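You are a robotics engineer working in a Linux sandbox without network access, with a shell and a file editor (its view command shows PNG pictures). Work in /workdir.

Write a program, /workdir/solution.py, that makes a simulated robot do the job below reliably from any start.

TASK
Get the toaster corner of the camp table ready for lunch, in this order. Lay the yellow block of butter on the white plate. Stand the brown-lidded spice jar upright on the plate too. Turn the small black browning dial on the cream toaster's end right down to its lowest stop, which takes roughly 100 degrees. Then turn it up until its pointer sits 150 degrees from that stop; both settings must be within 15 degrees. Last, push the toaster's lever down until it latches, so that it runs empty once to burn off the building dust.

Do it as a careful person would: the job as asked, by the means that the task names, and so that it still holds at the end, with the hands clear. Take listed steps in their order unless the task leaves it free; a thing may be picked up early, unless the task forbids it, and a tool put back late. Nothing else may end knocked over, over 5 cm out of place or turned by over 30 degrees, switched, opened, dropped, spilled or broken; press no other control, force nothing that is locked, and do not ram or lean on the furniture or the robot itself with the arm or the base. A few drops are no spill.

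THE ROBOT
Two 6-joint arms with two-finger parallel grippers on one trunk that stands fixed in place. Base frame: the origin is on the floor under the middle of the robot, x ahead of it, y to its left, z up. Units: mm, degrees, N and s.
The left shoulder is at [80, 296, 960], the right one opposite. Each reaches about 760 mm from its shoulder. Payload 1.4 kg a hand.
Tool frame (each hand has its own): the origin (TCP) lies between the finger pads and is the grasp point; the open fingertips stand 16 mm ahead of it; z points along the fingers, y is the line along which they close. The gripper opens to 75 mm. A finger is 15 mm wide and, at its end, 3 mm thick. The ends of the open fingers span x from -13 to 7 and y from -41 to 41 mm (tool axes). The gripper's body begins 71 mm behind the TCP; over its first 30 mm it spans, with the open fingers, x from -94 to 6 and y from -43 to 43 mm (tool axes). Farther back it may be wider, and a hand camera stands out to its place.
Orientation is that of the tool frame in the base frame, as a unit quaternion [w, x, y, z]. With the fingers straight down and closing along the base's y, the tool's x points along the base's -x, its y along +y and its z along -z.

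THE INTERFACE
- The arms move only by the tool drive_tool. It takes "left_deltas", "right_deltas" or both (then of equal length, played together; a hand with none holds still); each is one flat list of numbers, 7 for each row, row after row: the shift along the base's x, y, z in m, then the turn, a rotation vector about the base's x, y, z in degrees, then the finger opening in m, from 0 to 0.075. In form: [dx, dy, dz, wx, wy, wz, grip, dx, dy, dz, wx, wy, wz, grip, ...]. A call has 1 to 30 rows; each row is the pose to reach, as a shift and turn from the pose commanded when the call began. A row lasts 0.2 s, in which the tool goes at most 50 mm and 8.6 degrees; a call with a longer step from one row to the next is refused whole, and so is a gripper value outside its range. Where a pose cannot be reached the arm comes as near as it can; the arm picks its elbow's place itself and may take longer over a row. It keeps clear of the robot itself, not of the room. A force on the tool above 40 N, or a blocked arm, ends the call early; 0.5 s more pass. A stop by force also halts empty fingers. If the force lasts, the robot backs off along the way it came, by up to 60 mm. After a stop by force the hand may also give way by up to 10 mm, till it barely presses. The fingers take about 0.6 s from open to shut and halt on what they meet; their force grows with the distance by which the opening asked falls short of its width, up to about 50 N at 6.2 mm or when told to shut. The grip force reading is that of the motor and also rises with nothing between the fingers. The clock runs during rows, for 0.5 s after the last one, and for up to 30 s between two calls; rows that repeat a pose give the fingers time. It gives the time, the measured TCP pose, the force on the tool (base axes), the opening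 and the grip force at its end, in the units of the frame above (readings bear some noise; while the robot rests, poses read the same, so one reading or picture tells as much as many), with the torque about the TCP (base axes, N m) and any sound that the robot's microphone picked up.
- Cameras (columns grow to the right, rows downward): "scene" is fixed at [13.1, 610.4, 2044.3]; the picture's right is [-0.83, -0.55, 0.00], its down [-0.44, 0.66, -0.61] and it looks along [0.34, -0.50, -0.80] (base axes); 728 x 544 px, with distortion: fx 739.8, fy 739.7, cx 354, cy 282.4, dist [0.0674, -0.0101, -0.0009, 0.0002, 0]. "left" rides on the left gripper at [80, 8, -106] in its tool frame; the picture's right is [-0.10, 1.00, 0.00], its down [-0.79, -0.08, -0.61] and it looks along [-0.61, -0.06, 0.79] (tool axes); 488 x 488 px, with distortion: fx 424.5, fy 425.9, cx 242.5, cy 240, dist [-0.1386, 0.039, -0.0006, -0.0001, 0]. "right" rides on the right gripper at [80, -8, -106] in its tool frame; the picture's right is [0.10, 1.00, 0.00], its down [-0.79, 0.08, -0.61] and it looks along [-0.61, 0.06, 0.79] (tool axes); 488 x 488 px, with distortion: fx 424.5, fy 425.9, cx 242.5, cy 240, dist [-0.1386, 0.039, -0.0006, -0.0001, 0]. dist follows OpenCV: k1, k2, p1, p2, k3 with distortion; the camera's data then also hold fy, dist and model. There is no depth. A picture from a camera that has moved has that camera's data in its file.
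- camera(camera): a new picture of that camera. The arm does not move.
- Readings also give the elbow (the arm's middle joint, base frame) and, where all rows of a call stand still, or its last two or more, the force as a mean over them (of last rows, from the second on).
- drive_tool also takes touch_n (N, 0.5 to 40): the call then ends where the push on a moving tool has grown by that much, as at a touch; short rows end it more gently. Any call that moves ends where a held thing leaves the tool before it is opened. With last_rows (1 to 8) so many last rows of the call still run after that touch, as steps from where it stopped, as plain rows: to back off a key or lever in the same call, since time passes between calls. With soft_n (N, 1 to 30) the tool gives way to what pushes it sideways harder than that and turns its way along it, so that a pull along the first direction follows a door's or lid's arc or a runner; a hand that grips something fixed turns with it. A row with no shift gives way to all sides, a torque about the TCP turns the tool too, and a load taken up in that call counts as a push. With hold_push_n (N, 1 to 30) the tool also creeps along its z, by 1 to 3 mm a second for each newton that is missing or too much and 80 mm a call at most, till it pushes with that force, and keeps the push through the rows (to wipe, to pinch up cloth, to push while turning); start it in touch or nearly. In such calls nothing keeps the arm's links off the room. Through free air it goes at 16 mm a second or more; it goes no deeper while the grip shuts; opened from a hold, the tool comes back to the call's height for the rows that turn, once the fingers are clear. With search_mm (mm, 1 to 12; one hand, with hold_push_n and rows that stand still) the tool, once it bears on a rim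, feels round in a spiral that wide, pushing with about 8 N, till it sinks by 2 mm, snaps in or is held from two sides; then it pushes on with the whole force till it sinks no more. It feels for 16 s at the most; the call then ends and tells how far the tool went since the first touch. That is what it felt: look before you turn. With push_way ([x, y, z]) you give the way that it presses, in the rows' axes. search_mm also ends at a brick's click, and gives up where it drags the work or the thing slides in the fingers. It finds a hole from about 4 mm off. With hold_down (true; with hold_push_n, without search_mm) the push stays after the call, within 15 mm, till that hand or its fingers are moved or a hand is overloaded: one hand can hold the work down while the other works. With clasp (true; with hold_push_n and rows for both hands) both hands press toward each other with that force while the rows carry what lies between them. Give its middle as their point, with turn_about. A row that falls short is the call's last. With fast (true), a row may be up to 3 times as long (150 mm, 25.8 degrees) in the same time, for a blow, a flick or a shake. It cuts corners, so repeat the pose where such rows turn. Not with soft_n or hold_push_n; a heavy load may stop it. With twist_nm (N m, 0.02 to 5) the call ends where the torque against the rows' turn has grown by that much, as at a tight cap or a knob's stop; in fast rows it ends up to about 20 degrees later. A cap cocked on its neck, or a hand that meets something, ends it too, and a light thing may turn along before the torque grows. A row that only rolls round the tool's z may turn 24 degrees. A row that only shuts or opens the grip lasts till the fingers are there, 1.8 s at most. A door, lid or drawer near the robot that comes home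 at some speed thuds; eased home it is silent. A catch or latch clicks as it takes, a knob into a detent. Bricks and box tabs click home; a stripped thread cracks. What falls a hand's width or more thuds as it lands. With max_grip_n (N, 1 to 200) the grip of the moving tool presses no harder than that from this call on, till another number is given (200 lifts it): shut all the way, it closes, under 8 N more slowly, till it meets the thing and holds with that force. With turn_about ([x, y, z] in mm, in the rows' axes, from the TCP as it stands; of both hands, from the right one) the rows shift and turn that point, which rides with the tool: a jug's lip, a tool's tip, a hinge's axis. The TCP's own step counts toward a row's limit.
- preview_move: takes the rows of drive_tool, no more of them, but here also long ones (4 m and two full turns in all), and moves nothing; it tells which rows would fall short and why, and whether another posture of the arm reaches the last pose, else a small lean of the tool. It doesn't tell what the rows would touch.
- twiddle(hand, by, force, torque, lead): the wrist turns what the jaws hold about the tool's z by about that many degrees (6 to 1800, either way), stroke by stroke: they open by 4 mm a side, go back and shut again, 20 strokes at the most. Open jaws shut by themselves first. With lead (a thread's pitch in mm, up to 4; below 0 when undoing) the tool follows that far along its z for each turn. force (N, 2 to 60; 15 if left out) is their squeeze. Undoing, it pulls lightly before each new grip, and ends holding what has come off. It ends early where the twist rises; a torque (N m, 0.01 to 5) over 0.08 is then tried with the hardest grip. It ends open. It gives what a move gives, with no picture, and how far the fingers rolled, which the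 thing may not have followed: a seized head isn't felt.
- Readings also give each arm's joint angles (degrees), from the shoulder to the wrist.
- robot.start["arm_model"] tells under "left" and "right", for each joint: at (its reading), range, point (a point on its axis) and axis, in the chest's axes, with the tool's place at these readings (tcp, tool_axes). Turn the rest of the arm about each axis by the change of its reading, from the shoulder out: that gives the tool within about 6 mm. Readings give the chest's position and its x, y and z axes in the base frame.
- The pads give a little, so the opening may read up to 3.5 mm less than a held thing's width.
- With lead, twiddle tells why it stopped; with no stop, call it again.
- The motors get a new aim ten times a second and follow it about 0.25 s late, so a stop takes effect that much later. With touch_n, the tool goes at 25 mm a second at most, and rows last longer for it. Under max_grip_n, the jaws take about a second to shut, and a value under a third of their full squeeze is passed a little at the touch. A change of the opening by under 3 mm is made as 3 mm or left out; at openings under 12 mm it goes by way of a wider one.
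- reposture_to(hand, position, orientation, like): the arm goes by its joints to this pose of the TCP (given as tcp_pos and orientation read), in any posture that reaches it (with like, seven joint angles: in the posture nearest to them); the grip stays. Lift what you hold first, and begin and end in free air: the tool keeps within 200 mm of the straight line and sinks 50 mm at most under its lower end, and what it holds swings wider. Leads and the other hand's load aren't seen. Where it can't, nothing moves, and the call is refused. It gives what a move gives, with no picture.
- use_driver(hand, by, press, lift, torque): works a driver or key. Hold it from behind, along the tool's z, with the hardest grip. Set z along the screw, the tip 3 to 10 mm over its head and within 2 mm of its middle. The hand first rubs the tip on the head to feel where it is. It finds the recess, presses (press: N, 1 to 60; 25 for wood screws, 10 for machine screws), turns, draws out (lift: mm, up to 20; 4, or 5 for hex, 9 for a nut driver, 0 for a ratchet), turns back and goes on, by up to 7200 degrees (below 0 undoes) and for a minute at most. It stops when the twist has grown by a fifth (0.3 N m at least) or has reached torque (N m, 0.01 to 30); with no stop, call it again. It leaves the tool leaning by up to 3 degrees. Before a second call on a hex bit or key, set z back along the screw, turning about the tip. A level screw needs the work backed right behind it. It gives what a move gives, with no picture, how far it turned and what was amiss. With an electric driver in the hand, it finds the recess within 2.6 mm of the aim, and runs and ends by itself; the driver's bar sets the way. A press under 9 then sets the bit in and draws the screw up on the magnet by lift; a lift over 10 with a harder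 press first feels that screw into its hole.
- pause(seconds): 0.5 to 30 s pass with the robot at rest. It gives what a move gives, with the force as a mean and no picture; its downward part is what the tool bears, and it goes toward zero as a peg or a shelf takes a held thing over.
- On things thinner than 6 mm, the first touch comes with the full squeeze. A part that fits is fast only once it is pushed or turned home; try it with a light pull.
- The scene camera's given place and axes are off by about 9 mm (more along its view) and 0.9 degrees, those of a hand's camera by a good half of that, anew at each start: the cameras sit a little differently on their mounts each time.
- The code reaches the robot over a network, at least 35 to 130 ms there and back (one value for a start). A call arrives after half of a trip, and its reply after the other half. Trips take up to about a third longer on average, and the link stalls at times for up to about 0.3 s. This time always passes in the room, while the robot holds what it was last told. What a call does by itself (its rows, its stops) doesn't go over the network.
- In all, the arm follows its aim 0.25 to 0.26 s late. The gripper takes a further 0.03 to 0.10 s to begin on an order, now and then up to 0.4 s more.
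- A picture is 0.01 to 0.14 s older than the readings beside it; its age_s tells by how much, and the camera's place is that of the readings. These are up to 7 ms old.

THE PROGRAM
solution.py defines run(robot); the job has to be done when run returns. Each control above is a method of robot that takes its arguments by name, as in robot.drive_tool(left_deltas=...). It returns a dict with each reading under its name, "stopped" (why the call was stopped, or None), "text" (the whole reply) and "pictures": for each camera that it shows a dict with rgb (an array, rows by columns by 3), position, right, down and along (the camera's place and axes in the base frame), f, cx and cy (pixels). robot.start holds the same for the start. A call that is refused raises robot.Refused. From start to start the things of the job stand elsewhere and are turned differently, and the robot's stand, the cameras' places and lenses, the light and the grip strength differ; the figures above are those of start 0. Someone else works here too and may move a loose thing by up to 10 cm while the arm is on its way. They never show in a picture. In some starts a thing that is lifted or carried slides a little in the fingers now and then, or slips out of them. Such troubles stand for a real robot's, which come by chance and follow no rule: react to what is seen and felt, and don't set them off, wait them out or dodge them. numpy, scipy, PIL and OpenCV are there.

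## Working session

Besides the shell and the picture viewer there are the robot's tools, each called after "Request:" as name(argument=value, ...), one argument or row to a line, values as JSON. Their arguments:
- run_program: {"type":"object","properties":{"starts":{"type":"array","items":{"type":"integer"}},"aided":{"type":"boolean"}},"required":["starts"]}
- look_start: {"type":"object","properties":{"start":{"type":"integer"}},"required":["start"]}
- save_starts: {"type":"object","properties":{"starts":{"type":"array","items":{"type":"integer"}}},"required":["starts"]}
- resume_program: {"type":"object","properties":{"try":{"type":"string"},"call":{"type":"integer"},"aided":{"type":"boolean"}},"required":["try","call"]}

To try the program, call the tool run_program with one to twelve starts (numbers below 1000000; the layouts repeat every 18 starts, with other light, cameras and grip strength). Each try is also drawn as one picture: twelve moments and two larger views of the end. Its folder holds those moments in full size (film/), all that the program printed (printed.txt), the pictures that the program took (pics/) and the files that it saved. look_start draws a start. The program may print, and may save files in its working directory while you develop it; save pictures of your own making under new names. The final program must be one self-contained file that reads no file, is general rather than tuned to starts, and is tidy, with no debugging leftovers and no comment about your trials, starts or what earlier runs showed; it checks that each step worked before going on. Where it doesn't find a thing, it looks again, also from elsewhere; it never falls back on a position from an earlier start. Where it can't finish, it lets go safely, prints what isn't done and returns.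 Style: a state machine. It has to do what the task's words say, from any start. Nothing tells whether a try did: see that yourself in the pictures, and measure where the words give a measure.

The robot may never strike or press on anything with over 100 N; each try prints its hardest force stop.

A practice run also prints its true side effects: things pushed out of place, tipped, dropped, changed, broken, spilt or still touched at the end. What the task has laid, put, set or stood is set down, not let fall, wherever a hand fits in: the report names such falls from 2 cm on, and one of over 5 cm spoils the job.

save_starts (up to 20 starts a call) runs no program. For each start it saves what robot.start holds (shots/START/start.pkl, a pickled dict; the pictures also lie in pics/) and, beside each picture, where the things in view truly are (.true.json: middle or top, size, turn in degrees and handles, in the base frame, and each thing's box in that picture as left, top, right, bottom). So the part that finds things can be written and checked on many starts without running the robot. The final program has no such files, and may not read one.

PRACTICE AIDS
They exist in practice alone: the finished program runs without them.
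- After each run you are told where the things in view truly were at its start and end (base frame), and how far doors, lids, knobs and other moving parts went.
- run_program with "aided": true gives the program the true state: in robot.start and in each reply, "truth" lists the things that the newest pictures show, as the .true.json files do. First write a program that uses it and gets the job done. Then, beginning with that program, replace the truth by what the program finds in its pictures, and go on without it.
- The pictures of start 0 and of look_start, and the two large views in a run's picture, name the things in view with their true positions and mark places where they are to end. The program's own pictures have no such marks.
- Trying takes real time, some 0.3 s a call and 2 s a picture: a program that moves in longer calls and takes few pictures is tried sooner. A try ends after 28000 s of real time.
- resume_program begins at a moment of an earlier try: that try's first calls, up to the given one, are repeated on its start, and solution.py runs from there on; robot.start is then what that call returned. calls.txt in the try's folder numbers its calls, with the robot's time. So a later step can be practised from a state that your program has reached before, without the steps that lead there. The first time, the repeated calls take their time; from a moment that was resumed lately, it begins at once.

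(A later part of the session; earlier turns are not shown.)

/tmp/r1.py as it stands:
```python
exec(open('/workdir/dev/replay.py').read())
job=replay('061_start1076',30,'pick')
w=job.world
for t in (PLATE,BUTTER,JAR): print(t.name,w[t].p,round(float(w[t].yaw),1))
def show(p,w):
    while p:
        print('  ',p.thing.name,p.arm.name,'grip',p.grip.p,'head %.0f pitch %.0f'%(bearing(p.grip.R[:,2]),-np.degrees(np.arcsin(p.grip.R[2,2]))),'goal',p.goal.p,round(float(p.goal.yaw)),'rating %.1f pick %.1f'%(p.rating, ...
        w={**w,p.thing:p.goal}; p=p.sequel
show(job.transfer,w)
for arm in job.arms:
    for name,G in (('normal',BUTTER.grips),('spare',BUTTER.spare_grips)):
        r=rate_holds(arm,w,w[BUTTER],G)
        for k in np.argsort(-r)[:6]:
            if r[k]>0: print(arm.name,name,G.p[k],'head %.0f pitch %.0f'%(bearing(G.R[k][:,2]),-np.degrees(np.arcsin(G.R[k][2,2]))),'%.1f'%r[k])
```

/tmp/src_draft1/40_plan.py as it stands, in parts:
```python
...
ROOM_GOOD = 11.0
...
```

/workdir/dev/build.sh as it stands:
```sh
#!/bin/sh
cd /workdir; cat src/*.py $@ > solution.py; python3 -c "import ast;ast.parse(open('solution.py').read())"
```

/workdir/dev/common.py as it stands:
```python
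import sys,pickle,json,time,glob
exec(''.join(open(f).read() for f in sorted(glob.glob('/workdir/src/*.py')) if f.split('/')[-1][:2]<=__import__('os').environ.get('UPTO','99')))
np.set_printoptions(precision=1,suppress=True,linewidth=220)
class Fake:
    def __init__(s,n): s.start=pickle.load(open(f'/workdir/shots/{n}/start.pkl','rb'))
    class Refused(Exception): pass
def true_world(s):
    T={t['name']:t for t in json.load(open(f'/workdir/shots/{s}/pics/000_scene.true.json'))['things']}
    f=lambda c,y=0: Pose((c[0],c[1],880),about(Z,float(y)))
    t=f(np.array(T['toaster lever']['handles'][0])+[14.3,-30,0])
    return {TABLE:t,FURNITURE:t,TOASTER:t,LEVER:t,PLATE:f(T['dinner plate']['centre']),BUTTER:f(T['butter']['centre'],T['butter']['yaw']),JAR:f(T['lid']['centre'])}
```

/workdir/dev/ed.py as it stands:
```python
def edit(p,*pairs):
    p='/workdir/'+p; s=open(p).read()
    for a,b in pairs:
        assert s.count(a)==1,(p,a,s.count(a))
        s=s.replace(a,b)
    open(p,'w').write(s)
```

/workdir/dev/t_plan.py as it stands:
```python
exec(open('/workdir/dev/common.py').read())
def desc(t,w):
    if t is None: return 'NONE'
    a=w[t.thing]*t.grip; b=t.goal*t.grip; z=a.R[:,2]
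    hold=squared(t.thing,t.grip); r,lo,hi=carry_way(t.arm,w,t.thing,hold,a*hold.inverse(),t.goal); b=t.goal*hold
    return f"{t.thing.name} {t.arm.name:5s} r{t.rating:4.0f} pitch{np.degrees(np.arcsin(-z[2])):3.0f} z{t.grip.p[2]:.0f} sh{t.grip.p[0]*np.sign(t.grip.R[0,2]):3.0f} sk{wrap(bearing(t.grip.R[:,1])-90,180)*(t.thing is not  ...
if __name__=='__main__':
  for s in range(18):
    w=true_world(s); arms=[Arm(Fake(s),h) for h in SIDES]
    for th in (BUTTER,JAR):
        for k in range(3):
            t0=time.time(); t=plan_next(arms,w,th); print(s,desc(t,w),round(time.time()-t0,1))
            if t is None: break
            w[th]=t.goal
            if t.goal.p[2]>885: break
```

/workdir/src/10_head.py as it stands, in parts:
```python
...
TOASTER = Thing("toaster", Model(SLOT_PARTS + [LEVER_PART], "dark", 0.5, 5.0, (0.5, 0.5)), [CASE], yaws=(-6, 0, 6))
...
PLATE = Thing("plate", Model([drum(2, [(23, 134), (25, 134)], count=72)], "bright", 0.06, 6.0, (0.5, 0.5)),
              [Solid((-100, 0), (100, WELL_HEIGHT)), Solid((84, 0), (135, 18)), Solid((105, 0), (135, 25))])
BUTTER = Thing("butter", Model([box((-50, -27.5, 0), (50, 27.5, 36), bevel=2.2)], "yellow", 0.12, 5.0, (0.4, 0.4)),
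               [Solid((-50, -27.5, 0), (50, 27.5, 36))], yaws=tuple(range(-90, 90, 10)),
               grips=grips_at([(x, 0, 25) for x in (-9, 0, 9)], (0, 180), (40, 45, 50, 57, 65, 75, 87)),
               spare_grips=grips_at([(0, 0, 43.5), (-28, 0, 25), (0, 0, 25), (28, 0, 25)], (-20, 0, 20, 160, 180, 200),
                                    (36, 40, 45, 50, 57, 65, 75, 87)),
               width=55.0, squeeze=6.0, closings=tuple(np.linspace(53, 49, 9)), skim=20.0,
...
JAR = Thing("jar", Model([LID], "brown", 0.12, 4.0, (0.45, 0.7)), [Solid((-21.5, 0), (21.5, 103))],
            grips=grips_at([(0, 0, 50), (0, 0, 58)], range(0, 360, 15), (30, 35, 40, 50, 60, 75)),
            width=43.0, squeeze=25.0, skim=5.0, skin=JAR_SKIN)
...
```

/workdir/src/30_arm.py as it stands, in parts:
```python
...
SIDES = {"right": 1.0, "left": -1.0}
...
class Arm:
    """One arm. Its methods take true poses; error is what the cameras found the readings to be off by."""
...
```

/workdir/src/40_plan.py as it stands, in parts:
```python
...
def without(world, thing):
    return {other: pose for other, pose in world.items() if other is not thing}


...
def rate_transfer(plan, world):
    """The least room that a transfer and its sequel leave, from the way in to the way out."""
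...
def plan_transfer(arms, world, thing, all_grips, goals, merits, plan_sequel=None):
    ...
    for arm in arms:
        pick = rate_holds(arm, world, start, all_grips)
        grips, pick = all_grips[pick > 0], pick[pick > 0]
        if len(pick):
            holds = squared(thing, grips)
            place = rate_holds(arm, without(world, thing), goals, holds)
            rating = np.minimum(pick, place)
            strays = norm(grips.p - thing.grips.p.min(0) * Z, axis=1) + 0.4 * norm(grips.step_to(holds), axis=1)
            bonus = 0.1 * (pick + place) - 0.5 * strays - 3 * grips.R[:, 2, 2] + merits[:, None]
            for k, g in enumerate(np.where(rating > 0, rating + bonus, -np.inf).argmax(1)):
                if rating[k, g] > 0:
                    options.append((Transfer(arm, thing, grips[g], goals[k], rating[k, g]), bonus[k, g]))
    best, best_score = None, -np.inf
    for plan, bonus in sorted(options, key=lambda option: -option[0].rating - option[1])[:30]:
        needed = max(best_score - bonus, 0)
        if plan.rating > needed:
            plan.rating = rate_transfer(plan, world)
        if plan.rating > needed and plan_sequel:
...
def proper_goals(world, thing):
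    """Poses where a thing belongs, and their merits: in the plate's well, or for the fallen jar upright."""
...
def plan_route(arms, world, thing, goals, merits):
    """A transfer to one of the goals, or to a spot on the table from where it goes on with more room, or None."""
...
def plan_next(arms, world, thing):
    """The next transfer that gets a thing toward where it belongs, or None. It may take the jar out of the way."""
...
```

```bash
cd /workdir && python3 dev/t_plan.py > /tmp/plan_before.txt; python3 - <<'E'
exec(open('dev/ed.py').read())
edit('src/40_plan.py',("""            bonus = 0.1 * (pick + place) - 0.5 * strays - 3 * grips.R[:, 2, 2] + merits[:, None]
""","""            squeeze_in = np.maximum(ROOM_GOOD - pick, 0)
            bonus = 0.1 * (pick + place) - squeeze_in - 0.5 * strays - 3 * grips.R[:, 2, 2] + merits[:, None]
""".replace('squeeze_in','tightness')))
E
python3 dev/t_plan.py > /tmp/plan_after.txt; diff <(sed 's/ [0-9.]*$//' /tmp/plan_before.txt) <(sed 's/ [0-9.]*$//' /tmp/plan_after.txt); python3 /tmp/r1.py | head -7; cat /tmp/plan_after.txt | cut -c1-130
```

```text
PICK: the butter is not in sight where it was
plate [424.9 243.6 880. ] -7.2
butter [399.3  75.7 880. ] -13.6
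jar [477.4 -61.9 880. ] -0.6
   butter left grip [ 0.   0.  43.5] head -20 pitch 45 goal [395.8  44.2 880. ] -21 rating 10.8 pick 10.8
   butter left grip [ 0.  0. 25.] head 0 pitch 50 goal [434.5 270.  886. ] -20 rating 20.6 pick 20.6
right spare [ 0.   0.  43.5] head 0 pitch 36 8.6
0 butter left  r  20 pitch 50 z25 sh -0 sk  0 head   11->   10 sp  27, 175 at[-4.9 27.6] way 19 low4 high10 h42 gate123 0.3
0 jar right r  25 pitch 35 z58 sh  0 sk  0 head   30->   60 sp 139,  71 at[ 12. -40.] way 23 low9 high7 h42 gate127 0.3
1 jar right r  25 pitch 35 z58 sh  0 sk  0 head    0->    0 sp 161, 150 at('TABLE', array([ 576.3, -220. ])) way 24 low11 high1 h5
1 jar right r  25 pitch 35 z58 sh  0 sk  0 head    0->    0 sp 161, 120 at('TABLE', array([ 576.3, -120. ])) way 25 low7 high1 h5 
1 jar right r  25 pitch 35 z58 sh  0 sk  0 head    0->    0 sp 161, 150 at('TABLE', array([ 576.3, -220. ])) way 24 low11 high1 h5
1 jar left  r  19 pitch 40 z50 sh  0 sk -0 head  -15->  -15 sp  82, 178 at[0. 0.] way 22 low7 high9 h42 gate151 0.4
2 butter right r  19 pitch 57 z25 sh -0 sk  0 head   54->   20 sp 104,  54 at('TABLE', array([486.3,  30. ])) way 25 low9 high1 h2
2 butter left  r  21 pitch 50 z25 sh -0 sk  0 head   20->   20 sp  69, 160 at[-9.6 26.3] way 24 low1 high11 h42 gate95 0.2
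2 jar left  r  19 pitch 40 z50 sh  0 sk -0 head  -30->  -30 sp  57, 168 at[ 12. -40.] way 21 low9 high7 h42 gate100 0.3
3 butter left  r  15 pitch 45 z25 sh -0 sk  0 head  -78->  -20 sp  18,  63 at('TABLE', array([581.3,  30. ])) way 11 low13 high1 h
3 butter left  r  21 pitch 50 z25 sh -0 sk  0 head  -20->  -20 sp  42, 107 at[ 9.6 26.3] way 24 low1 high11 h42 gate140 0.1
3 jar left  r  25 pitch 35 z58 sh  0 sk -0 head  -15->   30 sp  35, 120 at[-12. -40.] way 21 low11 high7 h42 gate115 0.2
4 butter left  r  21 pitch 50 z25 sh  0 sk  0 head  -13->  -10 sp 102, 153 at[ 4.9 27.6] way 24 low3 high11 h42 gate61 0.2
4 jar right r  24 pitch 35 z58 sh  0 sk  0 head   45->   45 sp 130,  55 at[-12. -40.] way 20 low5 high7 h42 gate99 0.5
5 butter left  r  21 pitch 50 z25 sh  0 sk  0 head  -56->  -20 sp  69, 173 at[ 9.6 26.3] way 24 low2 high12 h42 gate97 0.2
5 jar right r  25 pitch 35 z58 sh  0 sk  0 head   30->   30 sp 101, 122 at[-12. -40.] way 22 low9 high7 h42 gate128 0.4
6 butter right r  17 pitch 65 z25 sh  0 sk  0 head   67->   20 sp  67,  37 at('TABLE', array([531.3, -70. ])) way 25 low11 high1 h
6 butter right r  21 pitch 50 z25 sh  0 sk  0 head   20->   40 sp 101,  38 at[-18.   21.4] way 24 low1 high11 h42 gate140 0.2
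6 jar right r  19 pitch 40 z50 sh  0 sk  0 head   15->   15 sp 184,  60 at[ 28. -32.] way 22 low7 high7 h42 gate118 0.3
7 butter right r  21 pitch 45 z25 sh -0 sk  0 head  -12->  -20 sp  92, 104 at('TABLE', array([491.3, -70. ])) way 25 low5 high1 h2
7 butter left  r  21 pitch 50 z25 sh -0 sk  0 head  -20->  -20 sp  53,  82 at[ 9.6 26.3] way 24 low1 high11 h42 gate50 0.2
7 jar right r  25 pitch 35 z58 sh  0 sk  0 head   30->   30 sp 122,  60 at[-12. -40.] way 23 low9 high7 h42 gate132 0.2
8 butter left  r  21 pitch 50 z25 sh -0 sk  0 head   27->   20 sp  43, 160 at[-9.6 26.3] way 24 low2 high12 h42 gate83 0.2
8 jar left  r  19 pitch 40 z50 sh  0 sk -0 head  -30->  -30 sp  75, 168 at[ 12. -40.] way 21 low9 high7 h42 gate99 0.3
9 butter right r  21 pitch 50 z25 sh  0 sk  0 head   36->   40 sp 122,  35 at[-18.   21.4] way 21 low5 high11 h42 gate46 0.4
9 jar right r  19 pitch 40 z50 sh  0 sk  0 head   15->   15 sp 157,  57 at[ 28. -32.] way 23 low9 high7 h42 gate183 0.6
10 butter left  r  21 pitch 50 z25 sh  0 sk  0 head  -14->  -10 sp  84, 177 at[ 4.9 27.6] way 23 low2 high10 h42 gate58 0.2
10 jar right r  25 pitch 35 z58 sh  0 sk  0 head   15->   45 sp 176, 108 at[-12. -40.] way 22 low9 high7 h42 gate106 0.2
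11 butter right r  13 pitch 65 z25 sh  0 sk  0 head  -29->  -20 sp  30,  57 at('TABLE', array([441.3, -20. ])) way  9 low1 high7 h
11 butter left  r  21 pitch 50 z25 sh  0 sk  0 head  -20->  -20 sp 118, 158 at[ 9.6 26.3] way 24 low1 high11 h42 gate50 0.3
11 jar right r  25 pitch 35 z58 sh  0 sk  0 head   30->   30 sp 131,  75 at[-12. -40.] way 21 low7 high7 h42 gate114 0.4
12 butter left  r  19 pitch 57 z25 sh  0 sk  0 head  -78->  -20 sp  74,  78 at[ 9.6 26.3] way 24 low2 high12 h42 gate28 0.1
12 jar left  r  25 pitch 35 z58 sh  0 sk -0 head  -15->   30 sp  36, 120 at[-12. -40.] way 22 low11 high7 h42 gate151 0.3
13 butter left  r  21 pitch 50 z25 sh -0 sk  0 head  -58->  -10 sp 121, 147 at[ 4.9 27.6] way 24 low2 high12 h42 gate21 0.2
13 jar right r  25 pitch 30 z58 sh  0 sk  0 head   45->   45 sp  93,  40 at[-12. -40.] way 22 low4 high8 h42 gate120 0.2
14 butter left  r  15 pitch 45 z25 sh -9 sk  0 head  -13->  -10 sp 143, 122 at[ 4.9 27.6] way 24 low2 high12 h42 gate122 0.2
14 jar right r  25 pitch 35 z58 sh  0 sk  0 head   45->   45 sp 182,  69 at[-12. -40.] way 21 low7 high7 h42 gate105 0.4
15 butter left  r  21 pitch 50 z25 sh  0 sk  0 head  -81->  -20 sp  84, 138 at[ 9.6 26.3] way 24 low3 high13 h42 gate25 0.2
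15 jar right r  25 pitch 35 z58 sh  0 sk  0 head   30->   30 sp 162,  87 at[-12. -40.] way 23 low4 high8 h42 gate131 0.3
16 butter left  r  15 pitch 50 z25 sh -9 sk  0 head  -85->  -20 sp  19, 153 at[ 9.6 26.3] way 11 low2 high14 h42 gate97 1.6
16 jar right r  25 pitch 35 z58 sh  0 sk  0 head   30->   30 sp 175,  99 at[-12. -40.] way 22 low7 high7 h42 gate121 0.3
17 butter right r  12 pitch 57 z25 sh -0 sk-20 head   21->   20 sp  24,  21 at('TABLE', array([531.3,  30. ])) way 13 low2 high2 h
17 butter left  r  21 pitch 50 z25 sh -0 sk  0 head   20->   10 sp  38, 164 at[-4.9 27.6] way 20 low1 high11 h42 gate140 0.3
17 jar left  r  19 pitch 40 z50 sh  0 sk -0 head  -15->  -15 sp  78, 175 at[ 12. -40.] way 22 low9 high7 h42 gate126 0.7
```

```bash
cd /workdir && cat > /tmp/r2.py <<'E'
exec(open('/workdir/dev/t_plan.py').read().split("if __name__")[0])
w=true_world(1); arms=[Arm(Fake(1),h) for h in SIDES]
for t in (TOASTER,PLATE,BUTTER,JAR): print(t.name,w[t].p,round(float(w[t].yaw),1))
for k in range(3):
    goals=proper_goals(w,BUTTER)
    p=plan_route(arms,w,BUTTER,*goals); u=plan_route(arms,without(w,JAR),BUTTER,*goals)
    print('plan',desc(p,w), p and p.rating); print('unh ',desc(u,w), u.rating, rate_transfer(u,w))
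    t=plan_next(arms,w,BUTTER); print(desc(t,w)); w[t.thing]=t.goal
E
python3 /tmp/r2.py; for s in 1009 1027 1045 1063 1081; do for d in runs/*_start$s; do echo $d $(wc -l < $d/calls.txt); grep -h "== PICK" $d/notes.txt 2>/dev/null; done; done
```

```text
toaster [666.3 -30.  880. ] 0.0
plate [498. 170. 880.] 0.0
butter [546. -80. 880.] -129.0
jar [ 443. -101.  880.] 0.0
plan butter right r   7 pitch 65 z25 sh -0 sk  0 head   51->   40 sp  23,  13 at('TABLE', array([ 576.3, -120. ])) way  5 low2 high4 h20 gate162 7.158364225754193
unh  butter right r  21 pitch 45 z25 sh -0 sk  0 head   51->   -0 sp  99,  80 at('TABLE', array([531.3, -20. ])) way -4 low3 high11 h70 gate152 20.609439105725755 -10.598531887757153
jar right r  25 pitch 35 z58 sh  0 sk  0 head    0->    0 sp 161, 150 at('TABLE', array([ 576.3, -220. ])) way 24 low11 high1 h5 gate185
plan butter right r  21 pitch 45 z25 sh -0 sk  0 head   51->   -0 sp  99,  80 at('TABLE', array([531.3, -20. ])) way 25 low13 high1 h20 gate140 20.609439105725755
unh  butter right r  21 pitch 45 z25 sh -0 sk  0 head   51->   -0 sp  99,  80 at('TABLE', array([531.3, -20. ])) way 25 low13 high1 h20 gate140 20.609439105725755 20.609439105725755
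butter right r  21 pitch 45 z25 sh -0 sk  0 head   51->   -0 sp  99,  80 at('TABLE', array([531.3, -20. ])) way 25 low13 high1 h20 gate140
plan butter left  r  21 pitch 50 z25 sh -0 sk  0 head   -0->   -0 sp  37, 163 at[ 0. 28.] way 21 low2 high16 h42 gate121 20.609439105725755
unh  butter left  r  21 pitch 50 z25 sh -0 sk  0 head   -0->   -0 sp  37, 163 at[ 0. 28.] way 21 low2 high16 h42 gate121 20.609439105725755 20.609439105725755
butter left  r  21 pitch 50 z25 sh -0 sk  0 head   -0->   -0 sp  37, 163 at[ 0. 28.] way 21 low2 high16 h42 gate121
runs/037_start1009 211
[17] == PICK jar right 25 goal [ 580.4 -218.9  880. ]
[48] == PICK butter right 12 goal [481.3 191.7 886. ]
[79] == PICK jar right 24 goal [519.3 138.3 886. ]
runs/043_start1009 213
[17] == PICK jar right 25 goal [ 580.4 -218.9  880. ]
[48] == PICK butter right 12 goal [481.3 191.7 886. ]
[81] == PICK jar right 24 goal [519.3 138.3 886. ]
runs/048_start1027 195
[17] == PICK butter right 9 goal [ 570.4 -158.4  880. ]
[51] == PICK butter right 10 goal [468.9 199.4 886. ]
[83] == PICK jar left 24 goal [518.4 153.4 886. ]
runs/050_start1045 196
runs/054_start1063 225
[17] == PICK jar right 25 goal [ 588.  -206.6  880. ]
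[44] == PICK butter right 11 goal [494.1 208.3 886. ]
[58] == PICK butter right 20 goal [544.7  -6.3 880. ]
[79] == PICK butter right 11 goal [494.1 208.3 886. ]
[114] == PICK jar right 25 goal [528.2 151.2 886. ]
runs/055_start1063 58
runs/056_start1063 74
runs/058_start1081 181
```

```bash
cd /workdir && dev/build.sh && awk 'length>120{print FILENAME": "FNR": "length}' solution.py; grep -nE "pickle|open\(|truth|debug|TODO|start [0-9]|trial|imwrite|time\.sleep" solution.py; python3 - <<'E'
import ast,re
s=open('solution.py').read(); t=ast.parse(s)
names=set()
for n in ast.walk(t):
    if isinstance(n,(ast.FunctionDef,ast.ClassDef)): names.add(n.name)
    if isinstance(n,ast.Assign) and n.col_offset==0:
        for x in ast.walk(n):
            if isinstance(x,ast.Name) and isinstance(x.ctx,ast.Store): names.add(x.id)
    if isinstance(n,(ast.Import,ast.ImportFrom)):
        for a in n.names: names.add(a.asname or a.name)
print([n for n in sorted(names) if len(re.findall(r'\b'+re.escape(n)+r'\b',s))<2])
E
cp solution.py /tmp/cand3.py; rm -rf /tmp/src_cand3; cp -r src /tmp/src_cand3; wc -l solution.py
```

```text
['__call__', '__getitem__', '__mul__', 'carry', 'check_lever', 'choose', 'dial_down', 'dial_up', 'inspect', 'orient', 'press_lever', 'reach_dial', 'reach_lever', 'replan', 'set_down', 'survey']
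1519 solution.py
```

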